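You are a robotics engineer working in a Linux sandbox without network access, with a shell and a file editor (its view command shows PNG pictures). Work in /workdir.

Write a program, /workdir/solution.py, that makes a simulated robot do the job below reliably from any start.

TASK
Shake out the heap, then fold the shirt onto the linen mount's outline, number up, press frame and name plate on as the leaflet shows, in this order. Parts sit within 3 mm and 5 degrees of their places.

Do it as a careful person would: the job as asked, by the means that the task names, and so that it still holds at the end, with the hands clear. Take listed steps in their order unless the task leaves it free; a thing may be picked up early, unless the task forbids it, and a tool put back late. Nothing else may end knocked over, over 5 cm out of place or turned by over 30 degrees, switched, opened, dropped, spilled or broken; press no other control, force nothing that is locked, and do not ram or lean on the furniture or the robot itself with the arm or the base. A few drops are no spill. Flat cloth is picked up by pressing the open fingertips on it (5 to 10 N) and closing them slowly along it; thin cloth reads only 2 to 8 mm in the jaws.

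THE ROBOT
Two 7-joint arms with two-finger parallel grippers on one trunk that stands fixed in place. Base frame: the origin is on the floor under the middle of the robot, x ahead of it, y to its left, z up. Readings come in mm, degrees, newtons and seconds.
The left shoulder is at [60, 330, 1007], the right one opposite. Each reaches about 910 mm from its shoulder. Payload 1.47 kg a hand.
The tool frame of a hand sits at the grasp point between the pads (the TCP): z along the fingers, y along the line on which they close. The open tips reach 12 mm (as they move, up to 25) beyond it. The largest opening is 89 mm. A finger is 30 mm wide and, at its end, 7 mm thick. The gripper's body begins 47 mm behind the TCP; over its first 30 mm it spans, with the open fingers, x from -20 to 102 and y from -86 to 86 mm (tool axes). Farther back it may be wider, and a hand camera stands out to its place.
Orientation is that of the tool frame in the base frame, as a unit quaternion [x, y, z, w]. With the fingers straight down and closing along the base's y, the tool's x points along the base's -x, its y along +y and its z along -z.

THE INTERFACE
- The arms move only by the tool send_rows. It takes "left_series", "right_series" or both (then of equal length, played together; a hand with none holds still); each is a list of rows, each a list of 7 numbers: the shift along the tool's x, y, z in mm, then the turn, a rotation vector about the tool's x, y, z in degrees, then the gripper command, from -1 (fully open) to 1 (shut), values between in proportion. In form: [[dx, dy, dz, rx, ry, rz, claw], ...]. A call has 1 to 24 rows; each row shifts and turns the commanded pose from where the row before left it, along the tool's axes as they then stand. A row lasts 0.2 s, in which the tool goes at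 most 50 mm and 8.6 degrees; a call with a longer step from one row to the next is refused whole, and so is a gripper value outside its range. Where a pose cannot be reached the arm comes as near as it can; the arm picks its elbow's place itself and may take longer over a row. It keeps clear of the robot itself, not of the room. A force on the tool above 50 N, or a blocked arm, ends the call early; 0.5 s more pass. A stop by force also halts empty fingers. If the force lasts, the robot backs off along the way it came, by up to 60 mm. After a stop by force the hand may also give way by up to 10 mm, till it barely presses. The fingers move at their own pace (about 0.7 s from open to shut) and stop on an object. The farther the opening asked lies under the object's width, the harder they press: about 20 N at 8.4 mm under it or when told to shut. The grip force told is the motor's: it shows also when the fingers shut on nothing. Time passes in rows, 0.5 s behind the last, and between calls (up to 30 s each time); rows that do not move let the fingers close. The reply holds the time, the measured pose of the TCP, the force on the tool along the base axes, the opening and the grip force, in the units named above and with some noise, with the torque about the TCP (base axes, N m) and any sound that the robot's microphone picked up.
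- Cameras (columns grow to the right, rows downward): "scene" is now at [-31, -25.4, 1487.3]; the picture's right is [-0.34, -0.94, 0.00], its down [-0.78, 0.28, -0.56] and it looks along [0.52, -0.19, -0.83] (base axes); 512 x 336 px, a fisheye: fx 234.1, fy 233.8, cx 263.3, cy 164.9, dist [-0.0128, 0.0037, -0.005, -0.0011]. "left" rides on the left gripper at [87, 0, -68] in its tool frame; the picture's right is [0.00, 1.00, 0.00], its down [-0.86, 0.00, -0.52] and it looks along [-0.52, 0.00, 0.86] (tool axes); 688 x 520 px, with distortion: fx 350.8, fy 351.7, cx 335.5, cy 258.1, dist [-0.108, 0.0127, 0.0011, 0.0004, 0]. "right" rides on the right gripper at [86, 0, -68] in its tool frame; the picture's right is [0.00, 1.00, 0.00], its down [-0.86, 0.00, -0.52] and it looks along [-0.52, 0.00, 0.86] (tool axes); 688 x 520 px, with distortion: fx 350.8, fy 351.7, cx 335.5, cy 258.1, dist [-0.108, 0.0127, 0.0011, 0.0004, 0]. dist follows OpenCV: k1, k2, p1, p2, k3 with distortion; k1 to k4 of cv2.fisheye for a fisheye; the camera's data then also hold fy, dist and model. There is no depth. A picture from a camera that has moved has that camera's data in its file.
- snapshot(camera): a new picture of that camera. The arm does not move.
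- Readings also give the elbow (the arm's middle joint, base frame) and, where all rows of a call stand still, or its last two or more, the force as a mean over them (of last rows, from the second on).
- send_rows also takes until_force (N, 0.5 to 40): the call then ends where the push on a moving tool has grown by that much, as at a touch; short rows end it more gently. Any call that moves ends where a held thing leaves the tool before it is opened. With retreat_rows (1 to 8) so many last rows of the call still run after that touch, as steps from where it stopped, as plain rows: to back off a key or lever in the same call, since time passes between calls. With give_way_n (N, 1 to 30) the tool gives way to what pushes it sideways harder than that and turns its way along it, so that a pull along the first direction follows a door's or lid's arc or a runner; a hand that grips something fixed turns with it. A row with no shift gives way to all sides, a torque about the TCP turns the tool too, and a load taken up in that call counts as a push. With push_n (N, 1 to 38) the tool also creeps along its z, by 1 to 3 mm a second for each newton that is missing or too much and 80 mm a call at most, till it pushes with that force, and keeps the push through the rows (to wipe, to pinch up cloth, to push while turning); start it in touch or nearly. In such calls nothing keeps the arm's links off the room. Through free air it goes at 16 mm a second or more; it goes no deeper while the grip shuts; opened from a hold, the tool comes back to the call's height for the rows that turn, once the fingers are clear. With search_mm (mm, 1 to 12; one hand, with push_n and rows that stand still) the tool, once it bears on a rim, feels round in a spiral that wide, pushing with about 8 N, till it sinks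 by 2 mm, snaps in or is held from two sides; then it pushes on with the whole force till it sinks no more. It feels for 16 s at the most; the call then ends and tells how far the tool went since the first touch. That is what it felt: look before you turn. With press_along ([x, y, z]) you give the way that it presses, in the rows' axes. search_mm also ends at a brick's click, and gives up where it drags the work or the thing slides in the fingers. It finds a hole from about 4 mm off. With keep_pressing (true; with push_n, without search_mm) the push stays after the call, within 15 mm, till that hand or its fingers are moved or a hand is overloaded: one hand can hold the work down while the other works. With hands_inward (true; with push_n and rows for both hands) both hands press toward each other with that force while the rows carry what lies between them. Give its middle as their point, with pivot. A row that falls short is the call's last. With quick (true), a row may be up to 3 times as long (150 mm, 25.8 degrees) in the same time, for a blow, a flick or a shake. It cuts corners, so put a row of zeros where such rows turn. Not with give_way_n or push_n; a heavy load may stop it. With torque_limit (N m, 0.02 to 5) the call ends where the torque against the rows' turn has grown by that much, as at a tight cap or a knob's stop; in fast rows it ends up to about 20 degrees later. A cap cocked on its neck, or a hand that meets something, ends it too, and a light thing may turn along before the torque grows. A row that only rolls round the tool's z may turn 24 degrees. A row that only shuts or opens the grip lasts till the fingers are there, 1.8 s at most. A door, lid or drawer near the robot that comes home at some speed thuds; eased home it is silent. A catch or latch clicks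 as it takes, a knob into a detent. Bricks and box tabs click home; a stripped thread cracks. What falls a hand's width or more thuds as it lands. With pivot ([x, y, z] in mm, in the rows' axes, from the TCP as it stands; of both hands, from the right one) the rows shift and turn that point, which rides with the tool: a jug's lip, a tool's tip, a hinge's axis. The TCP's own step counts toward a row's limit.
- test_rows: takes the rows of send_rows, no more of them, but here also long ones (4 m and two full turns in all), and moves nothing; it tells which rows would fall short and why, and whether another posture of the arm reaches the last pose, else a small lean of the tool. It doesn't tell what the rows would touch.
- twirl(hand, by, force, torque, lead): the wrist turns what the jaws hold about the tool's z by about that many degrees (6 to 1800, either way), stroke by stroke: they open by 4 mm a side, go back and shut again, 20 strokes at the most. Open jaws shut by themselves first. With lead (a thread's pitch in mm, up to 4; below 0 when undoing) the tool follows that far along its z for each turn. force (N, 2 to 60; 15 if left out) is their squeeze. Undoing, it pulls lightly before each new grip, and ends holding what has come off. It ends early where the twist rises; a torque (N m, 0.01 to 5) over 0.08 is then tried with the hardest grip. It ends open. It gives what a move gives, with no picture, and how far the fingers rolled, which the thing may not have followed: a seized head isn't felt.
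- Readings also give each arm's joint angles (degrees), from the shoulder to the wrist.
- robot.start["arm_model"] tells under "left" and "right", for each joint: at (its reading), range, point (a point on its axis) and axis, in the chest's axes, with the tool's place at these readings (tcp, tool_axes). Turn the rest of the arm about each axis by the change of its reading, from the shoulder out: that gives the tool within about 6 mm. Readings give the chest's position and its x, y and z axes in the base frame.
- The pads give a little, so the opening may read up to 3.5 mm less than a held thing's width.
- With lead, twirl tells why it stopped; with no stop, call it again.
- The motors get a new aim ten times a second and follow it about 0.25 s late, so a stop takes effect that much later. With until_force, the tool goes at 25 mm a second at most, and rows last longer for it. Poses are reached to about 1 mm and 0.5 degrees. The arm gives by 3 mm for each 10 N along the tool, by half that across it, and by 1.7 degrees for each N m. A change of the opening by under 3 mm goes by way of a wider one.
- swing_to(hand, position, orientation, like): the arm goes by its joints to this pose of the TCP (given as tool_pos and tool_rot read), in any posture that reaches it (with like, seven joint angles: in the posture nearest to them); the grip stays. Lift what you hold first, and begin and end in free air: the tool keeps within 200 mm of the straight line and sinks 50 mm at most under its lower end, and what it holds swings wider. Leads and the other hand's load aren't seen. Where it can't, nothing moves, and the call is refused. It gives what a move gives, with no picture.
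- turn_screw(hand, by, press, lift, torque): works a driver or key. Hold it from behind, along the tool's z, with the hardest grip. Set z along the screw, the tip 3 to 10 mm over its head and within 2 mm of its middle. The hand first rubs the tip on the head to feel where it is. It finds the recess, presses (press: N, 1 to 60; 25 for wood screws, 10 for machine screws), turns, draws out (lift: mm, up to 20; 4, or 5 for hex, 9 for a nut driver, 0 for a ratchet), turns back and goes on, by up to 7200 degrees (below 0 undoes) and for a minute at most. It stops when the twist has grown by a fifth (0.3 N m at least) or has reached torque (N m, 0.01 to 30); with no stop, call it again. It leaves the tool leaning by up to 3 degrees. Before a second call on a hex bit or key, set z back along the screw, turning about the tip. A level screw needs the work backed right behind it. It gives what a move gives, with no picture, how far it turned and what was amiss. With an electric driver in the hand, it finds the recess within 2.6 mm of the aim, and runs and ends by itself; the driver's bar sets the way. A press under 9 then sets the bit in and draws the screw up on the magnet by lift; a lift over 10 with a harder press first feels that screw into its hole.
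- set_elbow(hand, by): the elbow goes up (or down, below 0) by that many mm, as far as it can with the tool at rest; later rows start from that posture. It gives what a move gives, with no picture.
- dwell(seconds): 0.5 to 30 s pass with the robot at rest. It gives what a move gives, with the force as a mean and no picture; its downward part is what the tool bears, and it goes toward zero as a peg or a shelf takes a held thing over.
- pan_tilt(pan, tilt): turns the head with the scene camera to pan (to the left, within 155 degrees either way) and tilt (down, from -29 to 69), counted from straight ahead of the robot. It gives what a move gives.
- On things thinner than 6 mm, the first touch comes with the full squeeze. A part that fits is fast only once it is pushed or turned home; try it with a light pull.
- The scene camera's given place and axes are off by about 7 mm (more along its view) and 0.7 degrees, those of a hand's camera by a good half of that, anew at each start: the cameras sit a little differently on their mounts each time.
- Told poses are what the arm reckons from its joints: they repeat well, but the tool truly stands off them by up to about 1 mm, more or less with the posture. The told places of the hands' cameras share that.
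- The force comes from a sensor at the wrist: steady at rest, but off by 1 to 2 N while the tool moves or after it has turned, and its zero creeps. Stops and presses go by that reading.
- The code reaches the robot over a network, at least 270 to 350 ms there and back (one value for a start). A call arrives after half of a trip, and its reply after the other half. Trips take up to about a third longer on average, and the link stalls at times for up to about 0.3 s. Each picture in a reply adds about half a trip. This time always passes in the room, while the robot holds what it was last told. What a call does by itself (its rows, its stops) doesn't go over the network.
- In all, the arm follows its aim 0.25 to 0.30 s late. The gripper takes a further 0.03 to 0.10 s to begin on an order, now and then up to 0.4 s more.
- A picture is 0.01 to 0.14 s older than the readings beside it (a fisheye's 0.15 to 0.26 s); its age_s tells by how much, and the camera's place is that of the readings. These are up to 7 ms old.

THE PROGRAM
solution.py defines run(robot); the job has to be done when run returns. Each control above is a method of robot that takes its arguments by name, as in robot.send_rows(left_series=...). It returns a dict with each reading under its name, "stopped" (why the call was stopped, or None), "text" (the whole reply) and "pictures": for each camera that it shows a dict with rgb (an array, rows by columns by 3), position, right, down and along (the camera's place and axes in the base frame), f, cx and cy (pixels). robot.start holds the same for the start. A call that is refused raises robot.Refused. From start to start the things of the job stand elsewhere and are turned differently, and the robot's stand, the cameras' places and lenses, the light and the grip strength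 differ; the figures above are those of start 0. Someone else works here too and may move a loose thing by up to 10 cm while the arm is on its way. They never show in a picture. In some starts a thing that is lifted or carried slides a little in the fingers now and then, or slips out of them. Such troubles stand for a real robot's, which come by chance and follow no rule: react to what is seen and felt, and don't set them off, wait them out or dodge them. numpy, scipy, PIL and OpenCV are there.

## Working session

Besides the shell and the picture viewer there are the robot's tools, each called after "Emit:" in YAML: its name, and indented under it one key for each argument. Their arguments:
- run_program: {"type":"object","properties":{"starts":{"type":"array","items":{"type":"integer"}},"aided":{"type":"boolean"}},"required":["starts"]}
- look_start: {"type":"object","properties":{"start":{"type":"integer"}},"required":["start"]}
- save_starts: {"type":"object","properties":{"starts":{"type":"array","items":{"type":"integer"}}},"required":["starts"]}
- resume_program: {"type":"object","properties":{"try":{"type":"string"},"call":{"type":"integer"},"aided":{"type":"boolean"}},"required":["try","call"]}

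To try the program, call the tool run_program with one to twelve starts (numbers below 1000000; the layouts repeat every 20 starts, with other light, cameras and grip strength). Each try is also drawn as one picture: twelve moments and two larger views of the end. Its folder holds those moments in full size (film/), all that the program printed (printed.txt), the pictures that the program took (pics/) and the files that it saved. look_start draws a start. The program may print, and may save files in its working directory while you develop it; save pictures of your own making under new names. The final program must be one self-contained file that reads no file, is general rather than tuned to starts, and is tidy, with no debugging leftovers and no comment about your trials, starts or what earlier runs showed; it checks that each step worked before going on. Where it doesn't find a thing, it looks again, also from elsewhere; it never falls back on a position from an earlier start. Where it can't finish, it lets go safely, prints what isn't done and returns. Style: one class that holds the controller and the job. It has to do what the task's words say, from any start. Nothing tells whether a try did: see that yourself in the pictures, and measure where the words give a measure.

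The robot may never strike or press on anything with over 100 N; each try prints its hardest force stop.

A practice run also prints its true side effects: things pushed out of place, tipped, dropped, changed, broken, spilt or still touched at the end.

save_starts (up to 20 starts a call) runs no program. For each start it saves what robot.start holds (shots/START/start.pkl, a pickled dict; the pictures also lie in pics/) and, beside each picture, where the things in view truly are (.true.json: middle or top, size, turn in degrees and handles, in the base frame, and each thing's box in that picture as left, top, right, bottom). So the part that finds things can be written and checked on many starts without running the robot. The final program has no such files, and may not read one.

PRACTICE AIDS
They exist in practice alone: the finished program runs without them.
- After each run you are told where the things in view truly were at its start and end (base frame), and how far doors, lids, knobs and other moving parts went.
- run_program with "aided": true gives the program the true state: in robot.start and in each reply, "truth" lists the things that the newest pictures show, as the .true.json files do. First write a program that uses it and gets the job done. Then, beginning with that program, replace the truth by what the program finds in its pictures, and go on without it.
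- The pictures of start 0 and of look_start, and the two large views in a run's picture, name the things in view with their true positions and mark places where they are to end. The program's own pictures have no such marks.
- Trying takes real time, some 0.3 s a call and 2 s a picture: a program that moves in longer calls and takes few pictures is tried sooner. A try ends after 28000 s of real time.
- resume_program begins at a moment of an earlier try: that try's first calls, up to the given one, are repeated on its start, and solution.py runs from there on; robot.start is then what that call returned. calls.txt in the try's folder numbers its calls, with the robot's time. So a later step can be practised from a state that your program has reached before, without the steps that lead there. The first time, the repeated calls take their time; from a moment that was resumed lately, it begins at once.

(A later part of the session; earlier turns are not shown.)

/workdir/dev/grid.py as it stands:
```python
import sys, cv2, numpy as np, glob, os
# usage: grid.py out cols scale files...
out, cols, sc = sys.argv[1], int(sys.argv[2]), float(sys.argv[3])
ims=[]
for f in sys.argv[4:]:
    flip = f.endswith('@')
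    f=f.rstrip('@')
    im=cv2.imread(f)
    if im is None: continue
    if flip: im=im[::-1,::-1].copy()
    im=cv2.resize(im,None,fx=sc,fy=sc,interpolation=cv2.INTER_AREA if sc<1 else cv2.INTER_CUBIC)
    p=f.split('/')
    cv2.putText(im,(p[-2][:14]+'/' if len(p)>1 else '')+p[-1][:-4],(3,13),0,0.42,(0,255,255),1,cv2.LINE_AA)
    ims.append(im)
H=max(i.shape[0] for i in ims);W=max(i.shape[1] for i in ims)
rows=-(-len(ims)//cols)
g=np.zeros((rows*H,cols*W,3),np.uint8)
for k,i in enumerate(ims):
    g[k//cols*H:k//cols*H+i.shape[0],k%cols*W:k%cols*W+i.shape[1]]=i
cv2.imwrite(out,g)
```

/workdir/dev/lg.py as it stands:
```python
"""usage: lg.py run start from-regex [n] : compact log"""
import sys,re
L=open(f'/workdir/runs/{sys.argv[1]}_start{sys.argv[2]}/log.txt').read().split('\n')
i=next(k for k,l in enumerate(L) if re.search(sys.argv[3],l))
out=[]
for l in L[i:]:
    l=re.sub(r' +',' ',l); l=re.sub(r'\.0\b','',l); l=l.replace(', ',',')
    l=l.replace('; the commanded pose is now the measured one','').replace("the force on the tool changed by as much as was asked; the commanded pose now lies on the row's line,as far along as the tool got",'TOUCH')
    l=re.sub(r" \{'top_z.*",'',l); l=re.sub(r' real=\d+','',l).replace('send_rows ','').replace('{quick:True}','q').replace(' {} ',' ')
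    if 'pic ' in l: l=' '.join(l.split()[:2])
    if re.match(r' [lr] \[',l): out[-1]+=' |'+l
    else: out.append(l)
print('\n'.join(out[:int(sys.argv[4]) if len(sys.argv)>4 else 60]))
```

```bash
cd /workdir; f() { python3 dev/lg.py 014 $1 "$2" $3 | grep -v "true box\|swing_to\|> locate" | sed 's/ el\[[^]]*\]//g; s/ q\[[^]]*\]//g; s/ h-\?0 l-\?0 r-\?0//g' | cut -c1-200; }; f 59 '> carry_frame' 34 | grep -v "true name\|true linen"; f 40 '> seat_frame' 22 | grep -v "true name"; f 49 '> seat_frame' 26| grep -v "true name"; python3 dev/grid.py /tmp/a.png 3 0.8 runs/014_start59/p237* runs/014_start59/p248*.png runs/014_start59/p253*.png runs/014_start40/p228*.png runs/014_start40/p251*.png runs/014_start40/p263*.png 2>&1 | tail -1
```

```text
 > carry_frame() 
 > grip_rails({left:[-60,116.5],right:[60,-116.5]}) 
 #187 2 t=492.5 | l [397,-89,960] h-6 l0 r0 e[1,1,1.2] F[0.4,0.7,-0.9] g44.5/0
 #189 2 t=495.9 | r [491,-335,960] h-6 l0 r0 e[0.6,-0.1,0.8] F[-0.1,-0.3,0] g44.8/0
 #190 5 t=497.8 | l [397,-90,851] h-6 l0 r0 e[0.6,0,-0.1] F[0.8,0.6,-0.9] g44.5/0 | r [490,-335,850] h-6 l0 r0 e[-0.1,-0.4,-0.7] F[0.3,-0.1,0.1] g44.8/0
 #191 16 {until_force:3} t=500.1 | l [396,-89,836] h-6 l0 r0 e[0,0.6,30.5] F[-0.1,0.2,0.7] g44.5/0
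 TEXT stopped in row 8 (left hand): TOUCH
 #192 1 t=501.1 | l [396,-90,836] h-6 l0 r0 e[-0.1,-0.4,-0.2] F[0,0.2,0.2] g44.5/0
 #193 16 {until_force:3} t=503.4 | r [490,-335,836] h-6 l0 r0 e[-0.1,-0.1,30.7] F[-0.3,0.3,0.4] g44.8/0
 TEXT stopped in row 7 (right hand): TOUCH
 #194 1 t=504.4 | r [490,-335,836] h-6 l0 r0 e[0.1,-0.2,-0.5] F[-0.1,0.2,0.4] g44.8/0
 #195 6 t=507 | l [396,-90,836] h-6 l0 r0 e[-0.1,-0.5,-0.2] F[0.1,0,0] g0/22 | r [490,-334,837] h-6 l0 r0 e[-0.4,0.3,0.4] F[0.1,0,0] g0/23
 ! grip_rails: the fingers missed the frame's rail
 ! carry_frame: the fingers missed the frame's rail
 ! fit_frame: the fingers missed the frame's rail
 > set_down() 
 > open_up((left,right)) 
 #196 7 t=509.9 | l [395,-89,970] h-6 l0 r-0 e[-0.7,1.3,0] F[0.1,0,0.1] g44.8/0 | r [489,-334,970] h-6 l0 r-0 e[-0.7,-0.1,0.1] F[-0.1,-0.1,-0.3] g44.8/0
 #198 2 t=514.7 | l [399,322,1120] h90 l0 r0 e[-1,0.2,-0.2] F[-0.3,0,-0.3] g88.8/0
 #200 2 t=518.2 | r [401,-478,1119] h-90 l0 r0 e[0.6,0.5,-0.8] F[-0.3,0.4,0.3] g88.8/0
 > fit_frame() 
 > find_frame() 
pic p202_find_frame_l
 true glazed box frame [396,-244,776] -5 0 [740,812]
 > seat_frame({left:[-60,116.5],right:[60,-116.5]},{left:846,right:846}) 
 #204 4 t=556.8 | l [322,367,865] e[1.2,0.8,-1.4] F[0.7,2.6,-1.9] g17.9/24 | r [442,133,865] e[1.6,0,-1.4] F[-0.8,-2.7,-2.6] g17.9/24
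 #205 11 {until_force:6} t=560.2 | l [322,366,846] e[0.5,-0,2.2] F[1.3,0.3,-2.2] g17.9/24 | r [442,132,846] e[0.8,-0.7,2.5] F[-0.7,-3.8,-3.2] g17.9/24
 TEXT heard: snap | stopped in row 11 (left hand): TOUCH
 > open_up((left,right)) 
 > find_frame() 
 #206 7 t=562.8 | l [320,365,970] e[-1.3,-0.9,-0.4] F[0.4,0.2,0.2] g44.8/0 | r [440,134,970] e[-2.1,1.2,0.5] F[0.3,-0.2,-0.8] g44.8/0
 #208 2 t=567.8 | r [400,-450,1120] h-90 l0 r0 e[-0.4,-1.2,-0.3] F[0.7,0.1,-0.5] g88.8/0
 #210 2 t=570.6 | l [320,249,1140] h0 l-18 r0 e[0.8,-0.5,-0] F[0.1,0.4,0.7] g88.8/0
pic p211_find_frame_l
 true glazed box frame [379,249,797] 0 0 [761,833]
 true linen mount [379,250,759] 0 0 [752,767]
 < locate = ([380.6,249.3,0.2],93.4)
RESULT None
 > fit_plate() 
 > find_plate() 
 > seat_frame({left:[-60,116.5],right:[60,-116.5]},{left:846,right:846}) 
 #224 4 t=570.3 | l [320,365,864] e[-0.7,0.1,-2.4] F[-2.1,3.2,-1.9] g18/20 | r [440,131,865] e[-0.6,-1.1,-1.4] F[2.1,-3.5,-2.9] g18/20
 #225 11 {until_force:6} t=573 | l [322,365,851] e[1,0.1,7.2] F[-0.8,1.2,-1.9] g18/20 | r [442,131,855] e[1.3,-1.1,11.2] F[1,-1.7,0] g18/20
 TEXT stopped in row 9 (right hand): TOUCH
 #226 3 {push_n:4} t=574.5 | l [322,365,850] e[1.2,-0.2,-1.1] F[-2.4,3.2,5.5] g18/19 | r [442,131,854] e[1.5,-1.2,-0.9] F[2.3,-2.9,3.5] g18/20
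 #227 3 {push_n:4} t=575.9 | l [322,366,850] e[-1.1,0.2,-0.3] F[-5.5,6.1,4.6] g18/20 | r [443,132,854] e[0.2,-0.4,-0.1] F[1.5,-4.7,3.4] g18/20
 #228 3 {push_n:4} t=577.4 | l [323,367,849] e[-0.4,-1,-0.7] F[-4,-0.5,3] g18/20 | r [444,133,854] e[1.4,-1.6,0.2] F[2.3,-6.2,4.1] g18/20
 #229 3 {push_n:4} t=578.9 | l [322,368,848] e[1.1,0.2,-1.1] F[-2.6,-0.5,1.1] g18/20 | r [442,134,855] e[1.7,-0.9,0.3] F[4.2,-7,4.7] g18/20
 #230 3 {push_n:4} t=580.3 | l [320,368,846] e[1.6,0.5,-1.7] F[0.9,3.1,3.2] g18.4/20 | r [440,134,855] e[1.9,-0.8,0.4] F[6.2,-7.6,4] g18.4/20
 #231 3 {push_n:4} t=581.9 | l [318,367,847] e[0.5,2.1,0.3] F[2,9,3.9] g18/20 | r [438,133,855] e[0.8,1.2,-0.4] F[8,-5.4,1.9] g18/20
 #232 3 {push_n:4} t=583.4 | l [317,365,847] e[-1.2,1.9,0.1] F[-4.8,17.7,6.3] g18/20 | r [437,130,854] e[-1,0.7,-0.2] F[6.9,-5.4,3.7] g18/20
 #233 3 {push_n:4} t=584.8 | l [318,363,847] e[-2.7,0.1,0] F[-8.3,17.7,4.4] g18/20 | r [438,129,854] e[-1.8,-0.6,-0.4] F[3.7,-7,4.8] g18/20
 #234 3 {push_n:4} t=586.3 | l [321,362,846] e[-1.9,-0.6,-0.2] F[-10.5,16.3,4] g18/20 | r [441,128,854] e[-1.9,-1.8,0] F[0.8,-11.6,6.8] g18/20
 #235 3 {push_n:4} t=587.8 | l [325,362,847] e[-0.9,-1.5,0.2] F[-10.4,12.4,3.5] g18/20 | r [445,129,854] e[-0.1,-2,0.4] F[-0.5,-14.5,4.8] g18/20
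 #236 3 {push_n:4} t=589.3 | l [327,365,846] e[1.3,-1.3,-0.4] F[-7,4.7,1.8] g18.4/20 | r [448,132,855] e[2.2,-1.9,0.6] F[2.5,-14.9,5.6] g18.4/20
 #237 3 {push_n:4} t=590.8 | l [324,368,847] e[3.8,1.2,0.8] F[-1,7.3,2.2] g18.4/20 | r [444,134,857] e[3.8,0,1.6] F[7.4,-13.4,4] g18.4/20
 #238 3 {push_n:4} t=592.2 | l [318,368,848] e[2.2,0.9,1] F[1.4,12.6,3.2] g18/20 | r [437,133,857] e[1.9,-0.2,0.2] F[8.5,-14,3.4] g18/20
 #239 3 {push_n:4} t=593.7 | l [315,365,848] e[-0.6,1.2,0] F[-2.1,16.3,4.9] g18/20 | r [434,131,856] e[-1,0.2,-1.4] F[7.9,-13.6,3.2] g18/20
 ! seat_frame: the frame does not click home
 ! carry_frame: the frame does not click home
 ! fit_frame: the frame does not click home
 > set_down() 
 #240 22 {until_force:5} t=594.9 | l [315,365,848] e[0,0.2,130.1] F[-1.5,1.3,1.5] g18/21 | r [434,131,856] e[-0.2,0,130.3] F[-0.5,-2.8,2.1] g18/20
 TEXT stopped in row 2 (left hand): TOUCH
 > open_up((left,right)) 
 #241 7 t=597.7 | l [314,365,970] e[-0.3,-0.5,-0.2] F[-0.1,0.1,0.1] g44.6/0 | r [434,131,969] e[0.1,0,-0.6] F[-0.1,-0.1,0.1] g44.6/0
```

```bash
cd /workdir; wc -l src/*.py dev/*.py; cat src/a_geometry.py
```

```text
   253 src/a_geometry.py
   107 src/b_cloth.py
   230 src/c_control.py
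   378 src/d_shirt.py
   232 src/e_frame.py
   120 dev/base.py
    29 dev/cam.py
    25 dev/e1.py
    38 dev/e2.py
    82 dev/e3.py
    84 dev/e4.py
    43 dev/e5.py
    70 dev/e6.py
    61 dev/e7.py
    20 dev/grid.py
    82 dev/hooks.py
    33 dev/kin.py
    13 dev/lg.py
   133 dev/mock.py
    12 dev/pick.py
    25 dev/sheet.py
    23 dev/stages.py
     3 dev/sub.py
    15 dev/t1.py
     5 dev/t2.py
    53 dev/t3.py
    21 dev/t4.py
    22 dev/tv.py
  2212 total
"""Shakes out a shirt, folds it onto a linen mount, then presses on the frame and its name plate.

Lengths are in mm and angles in degrees, in the robot's base frame.
"""
from collections import namedtuple
from contextlib import suppress

import cv2
import numpy as np
from scipy import ndimage
from scipy.optimize import least_squares
from scipy.spatial.transform import Rotation

HANDS = ("left", "right")
SIDE = {"left": 1, "right": -1}
OTHER = {"left": "right", "right": "left"}
X, Y, Z = np.eye(3)

# The robot
SHOULDER = {hand: np.array([60.0, 330.0 * SIDE[hand], 1007.0]) for hand in HANDS}
WRIST = 250.0                               # from the TCP back to the wrist
EASY_REACH = (255.0, 690.0)                 # shoulder to wrist, neither cramped nor stretched
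TIP = 24.5                                  # the fingertips beyond the TCP, up to half open
FINGER = 30.0                               # its width
CAMERA = np.array([87.0, 0.0, -68.0])
BODY = np.array([[x, y * s, -47.0] for x, y in ((102, 25), (20, 70), (-20, 70)) for s in (1, -1)])

# The things: sizes as (along x, along y), heights above the table
TABLE = 740.0
DESK = ((170.0, -900.0), (766.0, 640.0))    # the part of the table in front of the leaflet
PAD = (312.0, 272.0)
PAD_TOP = 18.0
LINEN_TOP = 27.0
BOARD_TOP = 11.0                            # what the frame and the plate lie on at first
SEAT_TOP = 20.0                             # what the frame stands on once it is home
FRAME_HEIGHT = 72.0
GLASS = 11.0                                # its depth under the rim
RAIL = 18.0
PLATE_HEIGHT = 12.0                         # with its pins
PINS = 6.0
HEM = 305.0
LENGTH = 435.0
SLEEVE = 240.0                              # from the shirt's middle to a sleeve's tip
FOLDED = (220.0, 180.0)

Pose = namedtuple("Pose", "place heading lean roll gap")
Cloth = namedtuple("Cloth", "edge points print")
Shape = namedtuple("Shape", "name size colour band contrast")


class Mishap(Exception):
    """A step went wrong and has to be begun again."""


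# ---- Geometry

def turn(degrees):
    """The rotation about the vertical."""
    return Rotation.from_euler("z", degrees, degrees=True).as_matrix()


def fingers_down(heading, lean=0.0, roll=0.0):
    """Tool axes with the camera's side toward heading; lean moves the wrist to that side, roll to the left of it."""
    return Rotation.from_euler("ZYX", np.stack([heading, lean, -roll], -1), degrees=True).as_matrix() * [1, -1, -1]


def axes_of(pose):
    return fingers_down(pose.heading, pose.lean, pose.roll)


def between(first, second, part):
    return Pose(*(a + (b - a) * part for a, b in zip(first, second)))


def moved(pose, by, **changes):
    return pose._replace(place=pose.place + by, **changes)


def at(xy, z):
    """Points of the table's plane, raised to z."""
    xy = np.asarray(xy, float)[..., :2]
    return np.concatenate([xy, np.broadcast_to(z, xy.shape[:-1])[..., None]], -1)


def unit(v):
    return np.asarray(v, float) / max(np.linalg.norm(v), 1e-9)


def heading_of(v):
    return np.degrees(np.arctan2(v[..., 1], v[..., 0]))


def toward(heading):
    return np.array([np.cos(np.radians(heading)), np.sin(np.radians(heading))])


def wrapped(degrees, period=360.0):
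    return (degrees + period / 2) % period - period / 2


def placed(pose, points):
    """Points of a thing's own plane on the table, for its pose (x, y, yaw)."""
    return np.asarray(points, float) @ turn(pose[2])[:2, :2].T + pose[:2]


def local(pose, points):
    """The inverse of placed."""
    return (np.asarray(points, float) - pose[:2]) @ turn(pose[2])[:2, :2]


def beyond(pose, size, points):
    """How far points lie outside a rectangle; below 0 within it."""
    return (np.abs(local(pose, points)) - np.array(size) / 2).max(-1)


def grid(low, high, step):
    """Points of a box as an array [along x, along y, ..., coordinate]."""
    return np.stack(np.meshgrid(*(np.arange(a, b, step) for a, b in zip(low, high)), indexing="ij"), -1)


# ---- Pictures

def corrected(view, offset):
    """A picture whose camera is shifted and turned, in its own axes, by offset."""
    axes = view["told_axes"]
    return dict(view, place=view["told_place"] + offset[:3] @ axes,
                axes=Rotation.from_rotvec(offset[3:], degrees=True).as_matrix() @ axes)


def project(view, points):
    """The pixels of points in space."""
    c = (np.asarray(points, float) - view["place"]) @ view["axes"].T
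    x, y = np.moveaxis(c[..., :2] / np.maximum(c[..., 2:], 1.0), -1, 0)
    r2, d = x * x + y * y, view["dist"]
    if view["model"] == "fisheye":
        r = np.sqrt(r2) + 1e-9
        t = np.arctan(r)
        k = t * np.polyval([d[3], d[2], d[1], d[0], 1], t * t) / r
        u, v = x * k, y * k
    else:
        k = np.where(r2 < 4, np.polyval([d[4], d[1], d[0], 1], r2), 10.0)
        u = x * k + 2 * d[2] * x * y + d[3] * (r2 + 2 * x * x)
        v = y * k + 2 * d[3] * x * y + d[2] * (r2 + 2 * y * y)
    return np.stack([u * view["f"] + view["cx"], v * view["fy"] + view["cy"]], -1)


def sample(view, points):
    """The colours that a picture shows at points in space; NaN where it does not see them."""
    pixels = np.clip(project(view, points), -1e4, 1e4).astype(np.float32)
    return cv2.remap(view["rgb"], pixels.reshape(len(points), -1, 2), None, cv2.INTER_LINEAR,
                     borderValue=(np.nan,) * 3).reshape(points.shape)


def redness(rgb):
    return np.log((rgb[..., 0] + 8) / (rgb[..., 1] + 8))


def blueness(rgb):
    return np.log((rgb[..., 2] + 8) / (rgb[..., 1] + 8))


MOUNT = Shape("mount", (253.0, 213.0), lambda rgb: np.where(blueness(rgb) > 0.05, np.nan, -redness(rgb)), 16.0, 0.035)
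FRAME = Shape("frame", (291.0, 251.0), lambda rgb: redness(rgb) + blueness(rgb), 16.0, 0.05)
PLATE = Shape("name plate", (16.0, 66.0), lambda rgb: -redness(rgb) - blueness(rgb), 6.0, 0.1)


def find_band(view, shape, z, near, radius):
    """Pose and contrast of the rectangle near that place whose border shows most of the shape's colour."""
    step, half = shape.band / 4, np.array(shape.size) / 2
    reach = np.ceil((np.hypot(*half) + 2 * shape.band) / step) * step
    points = grid(np.subtract(near[:2], radius + reach), np.add(near[:2], radius + reach), step)
    image = shape.colour(sample(view, at(points, z)))
    seen = np.isfinite(image).astype(np.float32)
    image = np.nan_to_num(np.clip(image, -1.2, 1.2)).astype(np.float32)
    offsets = grid((-reach, -reach), (reach + step / 2,) * 2, step)
    allowed = np.abs(points - near[:2]).max(-1) <= radius

    def mean(region):
        total, share = (cv2.filter2D(layer, -1, region.astype(np.float32) / region.sum()) for layer in (image, seen))
        return np.where(share > 0.3, total / np.maximum(share, 0.3), np.nan)

    best = (None, -np.inf)
    for yaw in range(-30, 31, 3):
        q = local(np.array([0, 0, yaw]), offsets)
        depth, across = (np.abs(q) - half).max(-1), (np.abs(q) - half).argmax(-1)
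        sides = [(across == axis) & (q[..., axis] * sign > 0) & (np.abs(depth) < shape.band)
                 for axis in (0, 1) for sign in (-1, 1)]
        steps = np.nan_to_num([mean(side & (depth <= 0)) - mean(side & (depth > 0)) for side in sides])
        score = np.where(allowed, (np.minimum(steps, 6 * shape.contrast).mean(0) + steps.min(0)) / 2, -1)
        where = np.unravel_index(score.argmax(), score.shape)
        if score[where] > best[1]:
            best = (np.array([*points[where], yaw], float), float(score[where]))
    return best


def edge_marks(view, shape, z, pose, reach):
    """Finds a rectangle's sides near their expected places, four marks on each.

    A mark is a ray in the camera's axes, with the axis and sign of its side.
    """
    marks, across = [], np.arange(-reach - 4, reach + 4.1, 0.25)
    for axis in (0, 1):
        along = np.linspace(-0.4, 0.4, 96) * shape.size[1 - axis]
        for sign in (-1, 1):
            q = np.zeros((len(along), len(across), 2))
            q[..., axis], q[..., 1 - axis] = sign * (shape.size[axis] / 2 + across), along[:, None]
            profiles = shape.colour(sample(view, at(placed(pose, q), z)).reshape(4, 24, -1, 3).mean(1))
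            for profile, middle in zip(profiles, q.reshape(4, 24, -1, 2).mean(1)):
                if np.isfinite(profile).all():
                    k = 16 + ndimage.gaussian_filter1d(profile, 4, order=1)[16:-16].argmin()
                    marks.append([*view["axes"] @ (at(placed(pose, middle[k]), z) - view["place"]), axis, sign])
    return np.array(marks).reshape(-1, 5)


def mark_errors(view, marks, shape, z, pose):
    """How far each mark lies outside its side of the rectangle."""
    rays = marks[:, :3] @ view["axes"]
    hits = view["place"][:2] + rays[:, :2] * ((z - view["place"][2]) / rays[:, 2:])
    axis = marks[:, 3].astype(int)
    return local(pose, hits)[np.arange(len(marks)), axis] * marks[:, 4] - np.array(shape.size)[axis] / 2


def robust_fit(errors, start, spread):
    """The values with the least errors, outliers aside; spread is how far each is expected from its start."""
    values, weights = start, 1.0
    for scale in (3.0, 1.0, 0.6, 0.6):
        values = least_squares(lambda v: np.concatenate([weights * errors(v) / 0.4, (v - start) / spread]), values).x
        weights = 1 / (1 + (errors(values) / scale) ** 2)
    return values


def find_rectangle(view, shape, z, near, radius):
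    """The pose of a rectangle with its top at about z, its marks, and that top's seeming height; or None."""
    pose, contrast = find_band(view, shape, z, near, radius)
    if contrast < shape.contrast:
        return None
    values = np.array([*pose, z])
    for reach in (shape.band / 2, shape.band / 4):
        marks = edge_marks(view, shape, values[3], values[:3], reach)
        if len(marks) < 10:
            return None
        values = robust_fit(lambda v: mark_errors(view, marks, shape, v[3], v[:3]), values, np.array([20, 20, 10, 8]))
    agree = np.abs(mark_errors(view, marks, shape, values[3], values[:3])) < 1.5
    return (values[:3], marks, values[3]) if agree.sum() >= 9 else None


def fit_camera(sights, shape, z, pose):
    """A rectangle's pose and the camera's offset, from pairs of a view and its marks."""
    def errors(v):
        return np.concatenate([mark_errors(corrected(view, v[4:]), marks, shape, z, v[:3]) - v[3] for view, marks in sights])

    values = robust_fit(errors, np.array([*pose, *np.zeros(7)]), np.array([50, 50, 10, 0.5, 3, 3, 4, 0.3, 0.3, 0.3]))
    return values[:3], values[4:], np.mean(np.abs(errors(values)) < 1.0)
```

```bash
cd /workdir; cat src/b_cloth.py
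```

```text
# ---- The outline of cloth

def disc(radius):
    return cv2.getStructuringElement(cv2.MORPH_ELLIPSE, (2 * radius + 1, 2 * radius + 1))


def cloth_masks(colours, cell):
    """The largest blue patch with its print filled in, and that print; cell is a pixel's size."""
    colours = cv2.GaussianBlur(colours, (0, 0), 0.8)
    blue = cv2.morphologyEx((blueness(colours) > 0.12).astype(np.uint8), cv2.MORPH_OPEN, disc(1))
    labels, count = ndimage.label(cv2.morphologyEx(blue, cv2.MORPH_CLOSE, disc(round(9 / cell))))
    if count == 0:
        return labels > 0, labels > 0
    cloth = ndimage.binary_fill_holes(labels == 1 + np.bincount(labels.ravel())[1:].argmax())
    inner = cv2.erode(cloth.astype(np.uint8), disc(round(6 / cell))) > 0
    red = colours[..., 0]
    return cloth, inner & (red > 1.9 * np.nanmedian(red[cloth])) & (blueness(colours) < 0.15)


def border(mask, points):
    """The edge of a patch as points 2 mm apart, running anticlockwise."""
    cells = max(cv2.findContours(mask.astype(np.uint8), cv2.RETR_EXTERNAL, cv2.CHAIN_APPROX_NONE)[0], key=len)[:, 0]
    line = ndimage.gaussian_filter1d(points[cells[:, 1], cells[:, 0]], 1.0, axis=0, mode="wrap")
    if cv2.contourArea(line.astype(np.float32), oriented=True) < 0:
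        line = line[::-1]
    line = np.vstack([line, line[:1]])
    run = np.concatenate([[0], np.cumsum(np.linalg.norm(np.diff(line, axis=0), axis=1))])
    return np.stack([np.interp(np.arange(0, run[-1], 2.0), run, c) for c in line.T], -1)


def bends(edge, arm):
    """How far the edge turns at each point, between chords of that length, and the way into the cloth there."""
    before, after = (np.roll(edge, k * round(arm / 2), 0) - edge for k in (1, -1))
    bend = wrapped(heading_of(after) - heading_of(-before))
    return bend, toward(heading_of(-before) + bend / 2 + 90).T


def corners(edge, arm=36, least=45):
    """Indices of the edge's outward corners."""
    bend = bends(edge, arm)[0]
    return np.flatnonzero((bend > least) & (bend == ndimage.maximum_filter1d(bend, 25, mode="wrap")))


def tip(edge, distance):
    """Index of the point that is both far out, by the given distances, and sharp."""
    return int((distance + 0.3 * np.minimum(bends(edge, 30)[0], 110)).argmax())


def straightness(edge, start, count):
    """How far a stretch of the edge strays from its chord, and the chord."""
    piece = edge[(start + np.arange(count + 1)) % len(edge)]
    chord = piece[-1] - piece[0]
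    return np.abs((piece - piece[0]) @ unit([-chord[1], chord[0]])).max(), chord


def find_hem(edge):
    """Indices of the hem's two corners, the cloth lying left of the way from the first to the second, or None."""
    best, found = np.inf, None
    for first in corners(edge):
        for second in corners(edge):
            stray, chord = straightness(edge, first, (second - first) % len(edge))
            short = HEM - np.linalg.norm(chord)
            if stray > 18 or not -25 < short < 45:
                continue
            sides = [straightness(edge, first - 70, 70), straightness(edge, second, 70)]
            bend = [wrapped(k * (heading_of(side) - heading_of(chord))) for k, (_, side) in zip((-1, 1), sides)]
            faults = sorted(2 * side_stray + abs(b - 90) for (side_stray, _), b in zip(sides, bend))
            fault = stray + abs(short) / 2 + faults[0] + faults[1] / 4
            if faults[0] < 35 and 60 < min(bend) and max(bend) < 150 and fault < best:
                best, found = fault, (first, second)
    return found


def fit_body(edge, pose, width, length):
    """Refines the pose of a straight-sided end of the cloth; its x runs from the end's middle along the cloth.

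    Also tells the width, and how far the end and the sides stray from straight lines.
    """
    def errors(values, end, sides):
        q = local(values[:3], edge)
        return np.concatenate([0.5 * q[end, 0], np.abs(q[sides, 1]) - values[3] / 2])

    values = np.array([*pose, width])
    for slack in (40, 25):
        q = local(values[:3], edge)
        end = (np.abs(q[:, 0]) < slack) & (np.abs(q[:, 1]) < values[3] / 2 - 25)
        sides = (q[:, 0] > 30) & (q[:, 0] < length) & (np.abs(q[:, 1]) > values[3] / 4)
        if end.sum() < 20 or sides.sum() < 40:
            return values[:3], 0.0, np.inf
        values = least_squares(errors, values, args=(end, sides), loss="soft_l1", f_scale=3).x
    return values[:3], values[3], np.percentile(np.abs(errors(values, end, sides)), 90)


def extent(cloth, pose):
    """How far the cloth runs along a pose's x, and the middle of that end."""
    q = local(pose, cloth.edge)
    length = q[:, 0].max()
    end = q[q[:, 0] > length - 25, 1]
    return length, (end.min() + end.max()) / 2


def side_edge(cloth, pose, side, places):
    """How far the cloth stands out from its axis at these places along it; side 1 is on the robot's left."""
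    q = local(pose, cloth.edge) * (1, side * np.sign(toward(pose[2])[0]))
    return np.array([q[np.abs(q[:, 0] - x) < 10, 1].max(initial=0.0) for x in places])
```

```bash
cd /workdir; cat src/c_control.py
```

```text
class ShirtFramer:
    """Drives the two arms through the whole job."""

    def __init__(self, robot):
        self.robot = robot
        self.reading = robot.start
        self.aim, self.sent = {}, {}
        self.queue, self.busy = [], set()
        self.offset = {camera: np.zeros(6) for camera in (*HANDS, "scene")}
        self.grip_turn = {}
        self.clicked, self.home = False, set()
        self.table = TABLE
        self.lane = 0.0
        self.mount = self.frame = self.plate = None
        self.rim = BOARD_TOP + FRAME_HEIGHT
        self.aim.update(self.resting(HANDS))
        self.halt()

    # ---- Moving

    def call(self, control, **arguments):
        try:
            self.reading = getattr(self.robot, control)(**arguments)
        except self.robot.Refused as refusal:
            raise Mishap(str(refusal)) from refusal
        self.clicked |= "snap" in self.reading["text"]

    def measured(self, hand):
        return np.array(self.reading[hand + "_tool_pos"]), Rotation.from_quat(self.reading[hand + "_tool_rot"]).as_matrix()

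    def holds(self, hand, least=1.2):
        return self.aim[hand].gap == 0 and self.reading[hand + "_finger_gap"] > least

    def plan(self, goals, speed=45.0, rows=1):
        """Queues a straight move of the hands in goals; speed is in mm a row."""
        for hand, goal in goals.items():
            now = self.aim[hand]
            swivel = np.linalg.norm(np.subtract(goal[1:4], now[1:4]))
            rows = max(rows, np.linalg.norm(goal.place - now.place) / speed, swivel / max(7.0, speed / 6))
        rows = int(np.ceil(rows - 1e-6)) if goals else 0
        for k in range(1, rows + 1):
            self.queue.append(self.aim | {hand: between(self.aim[hand], goal, k / rows) for hand, goal in goals.items()})
        self.aim.update(goals)
        self.busy.update(goals)

    def row(self, hand, pose):
        place, axes = self.sent[hand]
        self.sent[hand] = pose.place, axes_of(pose)
        twist = Rotation.from_matrix(axes.T @ self.sent[hand][1]).as_rotvec(degrees=True)
        return [float(v) for v in (*(pose.place - place) @ axes, *twist, np.clip(1 - pose.gap / 44.5, -1, 1))]

    def play(self, **options):
        """Runs the queued moves, and tells whether a touch that was asked for ended them."""
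        steps, hands = self.queue, sorted(self.busy)
        self.queue, self.busy = [], set()
        for first in range(0, len(steps), 24):
            series = {hand + "_series": [self.row(hand, step[hand]) for step in steps[first:first + 24]] for hand in hands}
            rows = np.array(list(series.values()))
            shift, twist = np.linalg.norm(rows[..., :3], axis=-1), np.linalg.norm(rows[..., 3:6], axis=-1)
            quick = {"quick": True} if shift.max() > 49.9 or twist.max() > 8.55 else {}
            self.call("send_rows", **series, **quick, **options)
            stopped = self.reading["stopped"]
            astray = max(np.linalg.norm(self.measured(hand)[0] - self.sent[hand][0]) for hand in hands)
            at_rest = shift[:, -1].max() < 13 and twist[:, -1].max() < 3
            if stopped or options or at_rest or "short by" in self.reading["text"]:
                self.sent.update({hand: self.measured(hand) for hand in hands})
            if stopped or options or astray > 25:
                for hand in hands:
                    self.take_up_pose(hand)
            if stopped and "as much as was asked" in stopped:
                return True
            if (stopped and "search_mm" not in options) or (astray > 25 and not options):
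                raise Mishap(stopped or "a place was out of reach")
        return False

    def move(self, goals, speed=45.0, rows=1, **options):
        self.plan(goals, speed, rows)
        return self.play(**options)

    def take_up_pose(self, hand):
        """Goes on from where the hand really is."""
        place, axes = self.sent[hand] = self.measured(hand)
        heading, lean, roll = Rotation.from_matrix(axes * [1, -1, -1]).as_euler("ZYX", degrees=True)
        aim = self.aim[hand]
        self.aim[hand] = Pose(place, aim.heading + wrapped(heading - aim.heading), lean, -roll, aim.gap)

    def shifted(self, hands, by=0.0, **changes):
        return {hand: moved(self.aim[hand], by, **changes) for hand in hands}

    def tips(self, hand):
        return self.aim[hand].place + TIP * axes_of(self.aim[hand])[:, 2]

    def ground(self, xy):
        """The height of what stands on the table at these points."""
        height = PAD_TOP * (beyond(self.mount, PAD, xy) < 0) + (LINEN_TOP - PAD_TOP) * (beyond(self.mount, MOUNT.size, xy) < 0)
        return self.table + np.where(beyond(self.frame, FRAME.size, xy) < 0, self.rim, height)

    def reach(self, hand, tips, heading=None, tilt=(0.0, 0.0), gap=None, level=False):
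        """The pose with the fingertips at tips, as near the wished angles as the arm's reach and the frame allow.

        tilt is how far the wrist is to lean toward the base's x and y; level keeps both fingertips equally high.
        """
        heading = 90.0 * SIDE[hand] if heading is None else heading
        most_roll = 0 if level else 45
        swivels, leans, rolls = grid((-75, -55, -most_roll), (76, 56, most_roll + 1), 5.0).reshape(-1, 3).T
        axes = fingers_down(heading + swivels, leans, rolls)
        along = axes[..., 2]
        places = tips - TIP * along
        arm = places - WRIST * along - SHOULDER[hand]
        span = np.linalg.norm(arm, axis=-1)
        body = places[:, None] + np.einsum("nij,kj->nki", axes, BODY)
        clash = np.minimum(10 - beyond(self.frame, FRAME.size, body[..., :2]), self.table + self.rim + 10 - body[..., 2])
        off_tilt = np.degrees(np.arccos(np.clip(-along @ unit([*np.tan(np.radians(tilt)), 1]), -1, 1)))
        cost = (off_tilt + np.abs(swivels) + np.abs(span - np.clip(span, *EASY_REACH))
                + 3 * np.maximum(np.abs(heading + swivels - heading_of(arm)) - 145, 0) + 20 * np.maximum(clash.max(1), 0))
        best = cost.argmin()
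        return Pose(places[best], heading + swivels[best], leans[best], rolls[best], self.aim[hand].gap if gap is None else gap)

    def lift_off(self, hands, rise):
        """Queues a move straight up that keeps the hands' angles as far as their reach allows."""
        poses = {}
        for hand in hands:
            along = axes_of(self.aim[hand])[:, 2]
            poses[hand] = self.reach(hand, self.tips(hand) + rise * Z, self.aim[hand].heading,
                                     np.degrees(np.arctan(along[:2] / along[2])))
        self.plan(poses, 55)

    def resting(self, hands):
        """Poses beside the work, out of the cameras' way."""
        return {hand: Pose(np.array([400.0, 400.0 * SIDE[hand] + self.lane / 2, self.table + 380]), 90.0 * SIDE[hand], 0.0, 0.0, 89.0)
                for hand in hands}

    def swing(self, hand, pose):
        """Brings a free arm to a pose by its joints, with the elbow up and so clear of the walls."""
        outward = heading_of(pose.place - WRIST * axes_of(pose)[:, 2] - SHOULDER[hand])
        posture = [-SIDE[hand] * outward, -20, 0, 110, 0, 90, SIDE[hand] * wrapped(pose.heading - outward)]
        self.play()
        place, axes = self.measured(hand)
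        if np.linalg.norm(place - pose.place) > 3 or np.abs(axes - axes_of(pose)).max() > 0.03:
            with suppress(Mishap):
                self.call("swing_to", hand=hand, position=pose.place.tolist(), like=[float(q) for q in posture],
                          orientation=Rotation.from_matrix(axes_of(pose)).as_quat().tolist())
                self.aim[hand] = pose._replace(gap=self.aim[hand].gap)
            self.take_up_pose(hand)
        if np.linalg.norm(self.aim[hand].place - pose.place) > 3 or self.aim[hand].gap != pose.gap:
            self.move({hand: pose}, 90, rows=2)

    def park(self, hands=HANDS):
        """Runs what is queued and takes the hands up and out of the way."""
        low = [hand for hand in hands if self.aim[hand].place[2] < self.table + 170]
        with suppress(Mishap):
            if low:
                self.lift_off(low, self.table + 190 - min(self.aim[hand].place[2] for hand in low))
            self.play()
        for hand, pose in self.resting(hands).items():
            with suppress(Mishap):
                self.swing(hand, pose)

    def halt(self):
        """Forgets the queued moves."""
        self.queue, self.busy = [], set()
        for hand in HANDS:
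            self.take_up_pose(hand)
            self.aim[hand] = self.aim[hand]._replace(gap=0.0 if self.reading[hand + "_finger_force"] > 5 else 45.0)

    # ---- Looking

    def look(self, camera):
        picture = self.robot.snapshot(camera=camera)["pictures"][camera]
        u, _, v = np.linalg.svd(np.array([picture[axis] for axis in ("right", "down", "along")]))
        view = dict(picture, rgb=np.asarray(picture["rgb"], np.float32), told_place=np.array(picture["position"]), told_axes=u @ v)
        return corrected(view, self.offset[camera])

    def look_down(self, hand, xy, height, heading=0.0):
        """A picture from a hand's camera straight above xy, with the other hand at rest."""
        pose = Pose(at(xy, self.table + height) - fingers_down(heading, -18.0) @ CAMERA, heading, -18.0, 0.0, 89.0)
        self.park([OTHER[hand]])
        self.swing(hand, pose)
        return self.look(hand)

    def locate(self, shape, top, places, hand=None):
        """Looks down at these places in turn till a shape shows; gives its pose and the height of its top."""
        for xy in places:
            for _ in range(3):
                xy = np.clip(xy[:2], (330, -620), (500, 450))
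                view = self.look_down(hand or ("left" if xy[1] > -240 else "right"), xy, top + 400)
                found = find_rectangle(view, shape, self.table + top, xy, 140)
                if found is None:
                    break
                if np.linalg.norm(np.clip(found[0][:2], (330, -620), (500, 450)) - xy) < 35:
                    return found[0], found[2] - self.table
                xy = found[0]
        raise Mishap(f"the {shape.name} is not found")

    def calibrate(self, hand, shape, top, places):
        """Finds a shape, and from turned views of it how the hand's camera sits."""
        self.offset[hand] = np.zeros(6)
        pose, z = self.locate(shape, top, places, hand)[0], self.table + top
        outward, sights = heading_of(pose[:2] - SHOULDER[hand][:2]), []
        for swivel, height in ((0, 420), (65, 350), (130, 390)):
            view = self.look_down(hand, pose, top + height, outward + swivel * SIDE[hand])
            found = find_rectangle(view, shape, z, pose, 24)
            if found is None:
                raise Mishap(f"the {shape.name} is not clearly seen")
            sights.append((view, found[1]))
        pose, offset, agreement = fit_camera(sights, shape, z, pose)
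        if agreement < 0.7:
            raise Mishap(f"the views of the {shape.name} do not agree")
        self.offset[hand] = offset
        return pose

    def check_mount(self):
        """Makes sure that the mount is still where it was."""
        with suppress(Mishap):
            pose = self.locate(MOUNT, LINEN_TOP, [self.mount + (0, away, 0) for away in (0, 120, -120)], "left")[0]
            if np.abs(pose - self.mount).max() > 2.5:
                self.mount = pose

    def survey(self):
        """Finds the mount, the frame and the free lane between them, and calibrates the hands' cameras."""
        self.park()
        self.call("pan_tilt", pan=-8, tilt=52)
        self.mount = self.calibrate("left", MOUNT, LINEN_TOP, [(400, y) for y in (250, 100, 400)])
        self.frame = self.calibrate("right", FRAME, self.rim, [(410, self.mount[1] - away) for away in (690, 560, 820)])
        self.plate = np.array([*placed(self.frame, (-FRAME.size[0] / 2 - 28, 0)), self.frame[2]])
        pad = self.mount[1] - PAD[1] / 2
        wall = placed(self.frame, np.multiply(FRAME.size, [(0.5, 0.5), (-0.5, 0.5)]))[:, 1].max()
        self.lane = max((pad + wall) / 2, min(wall + 235, pad - 170))
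```

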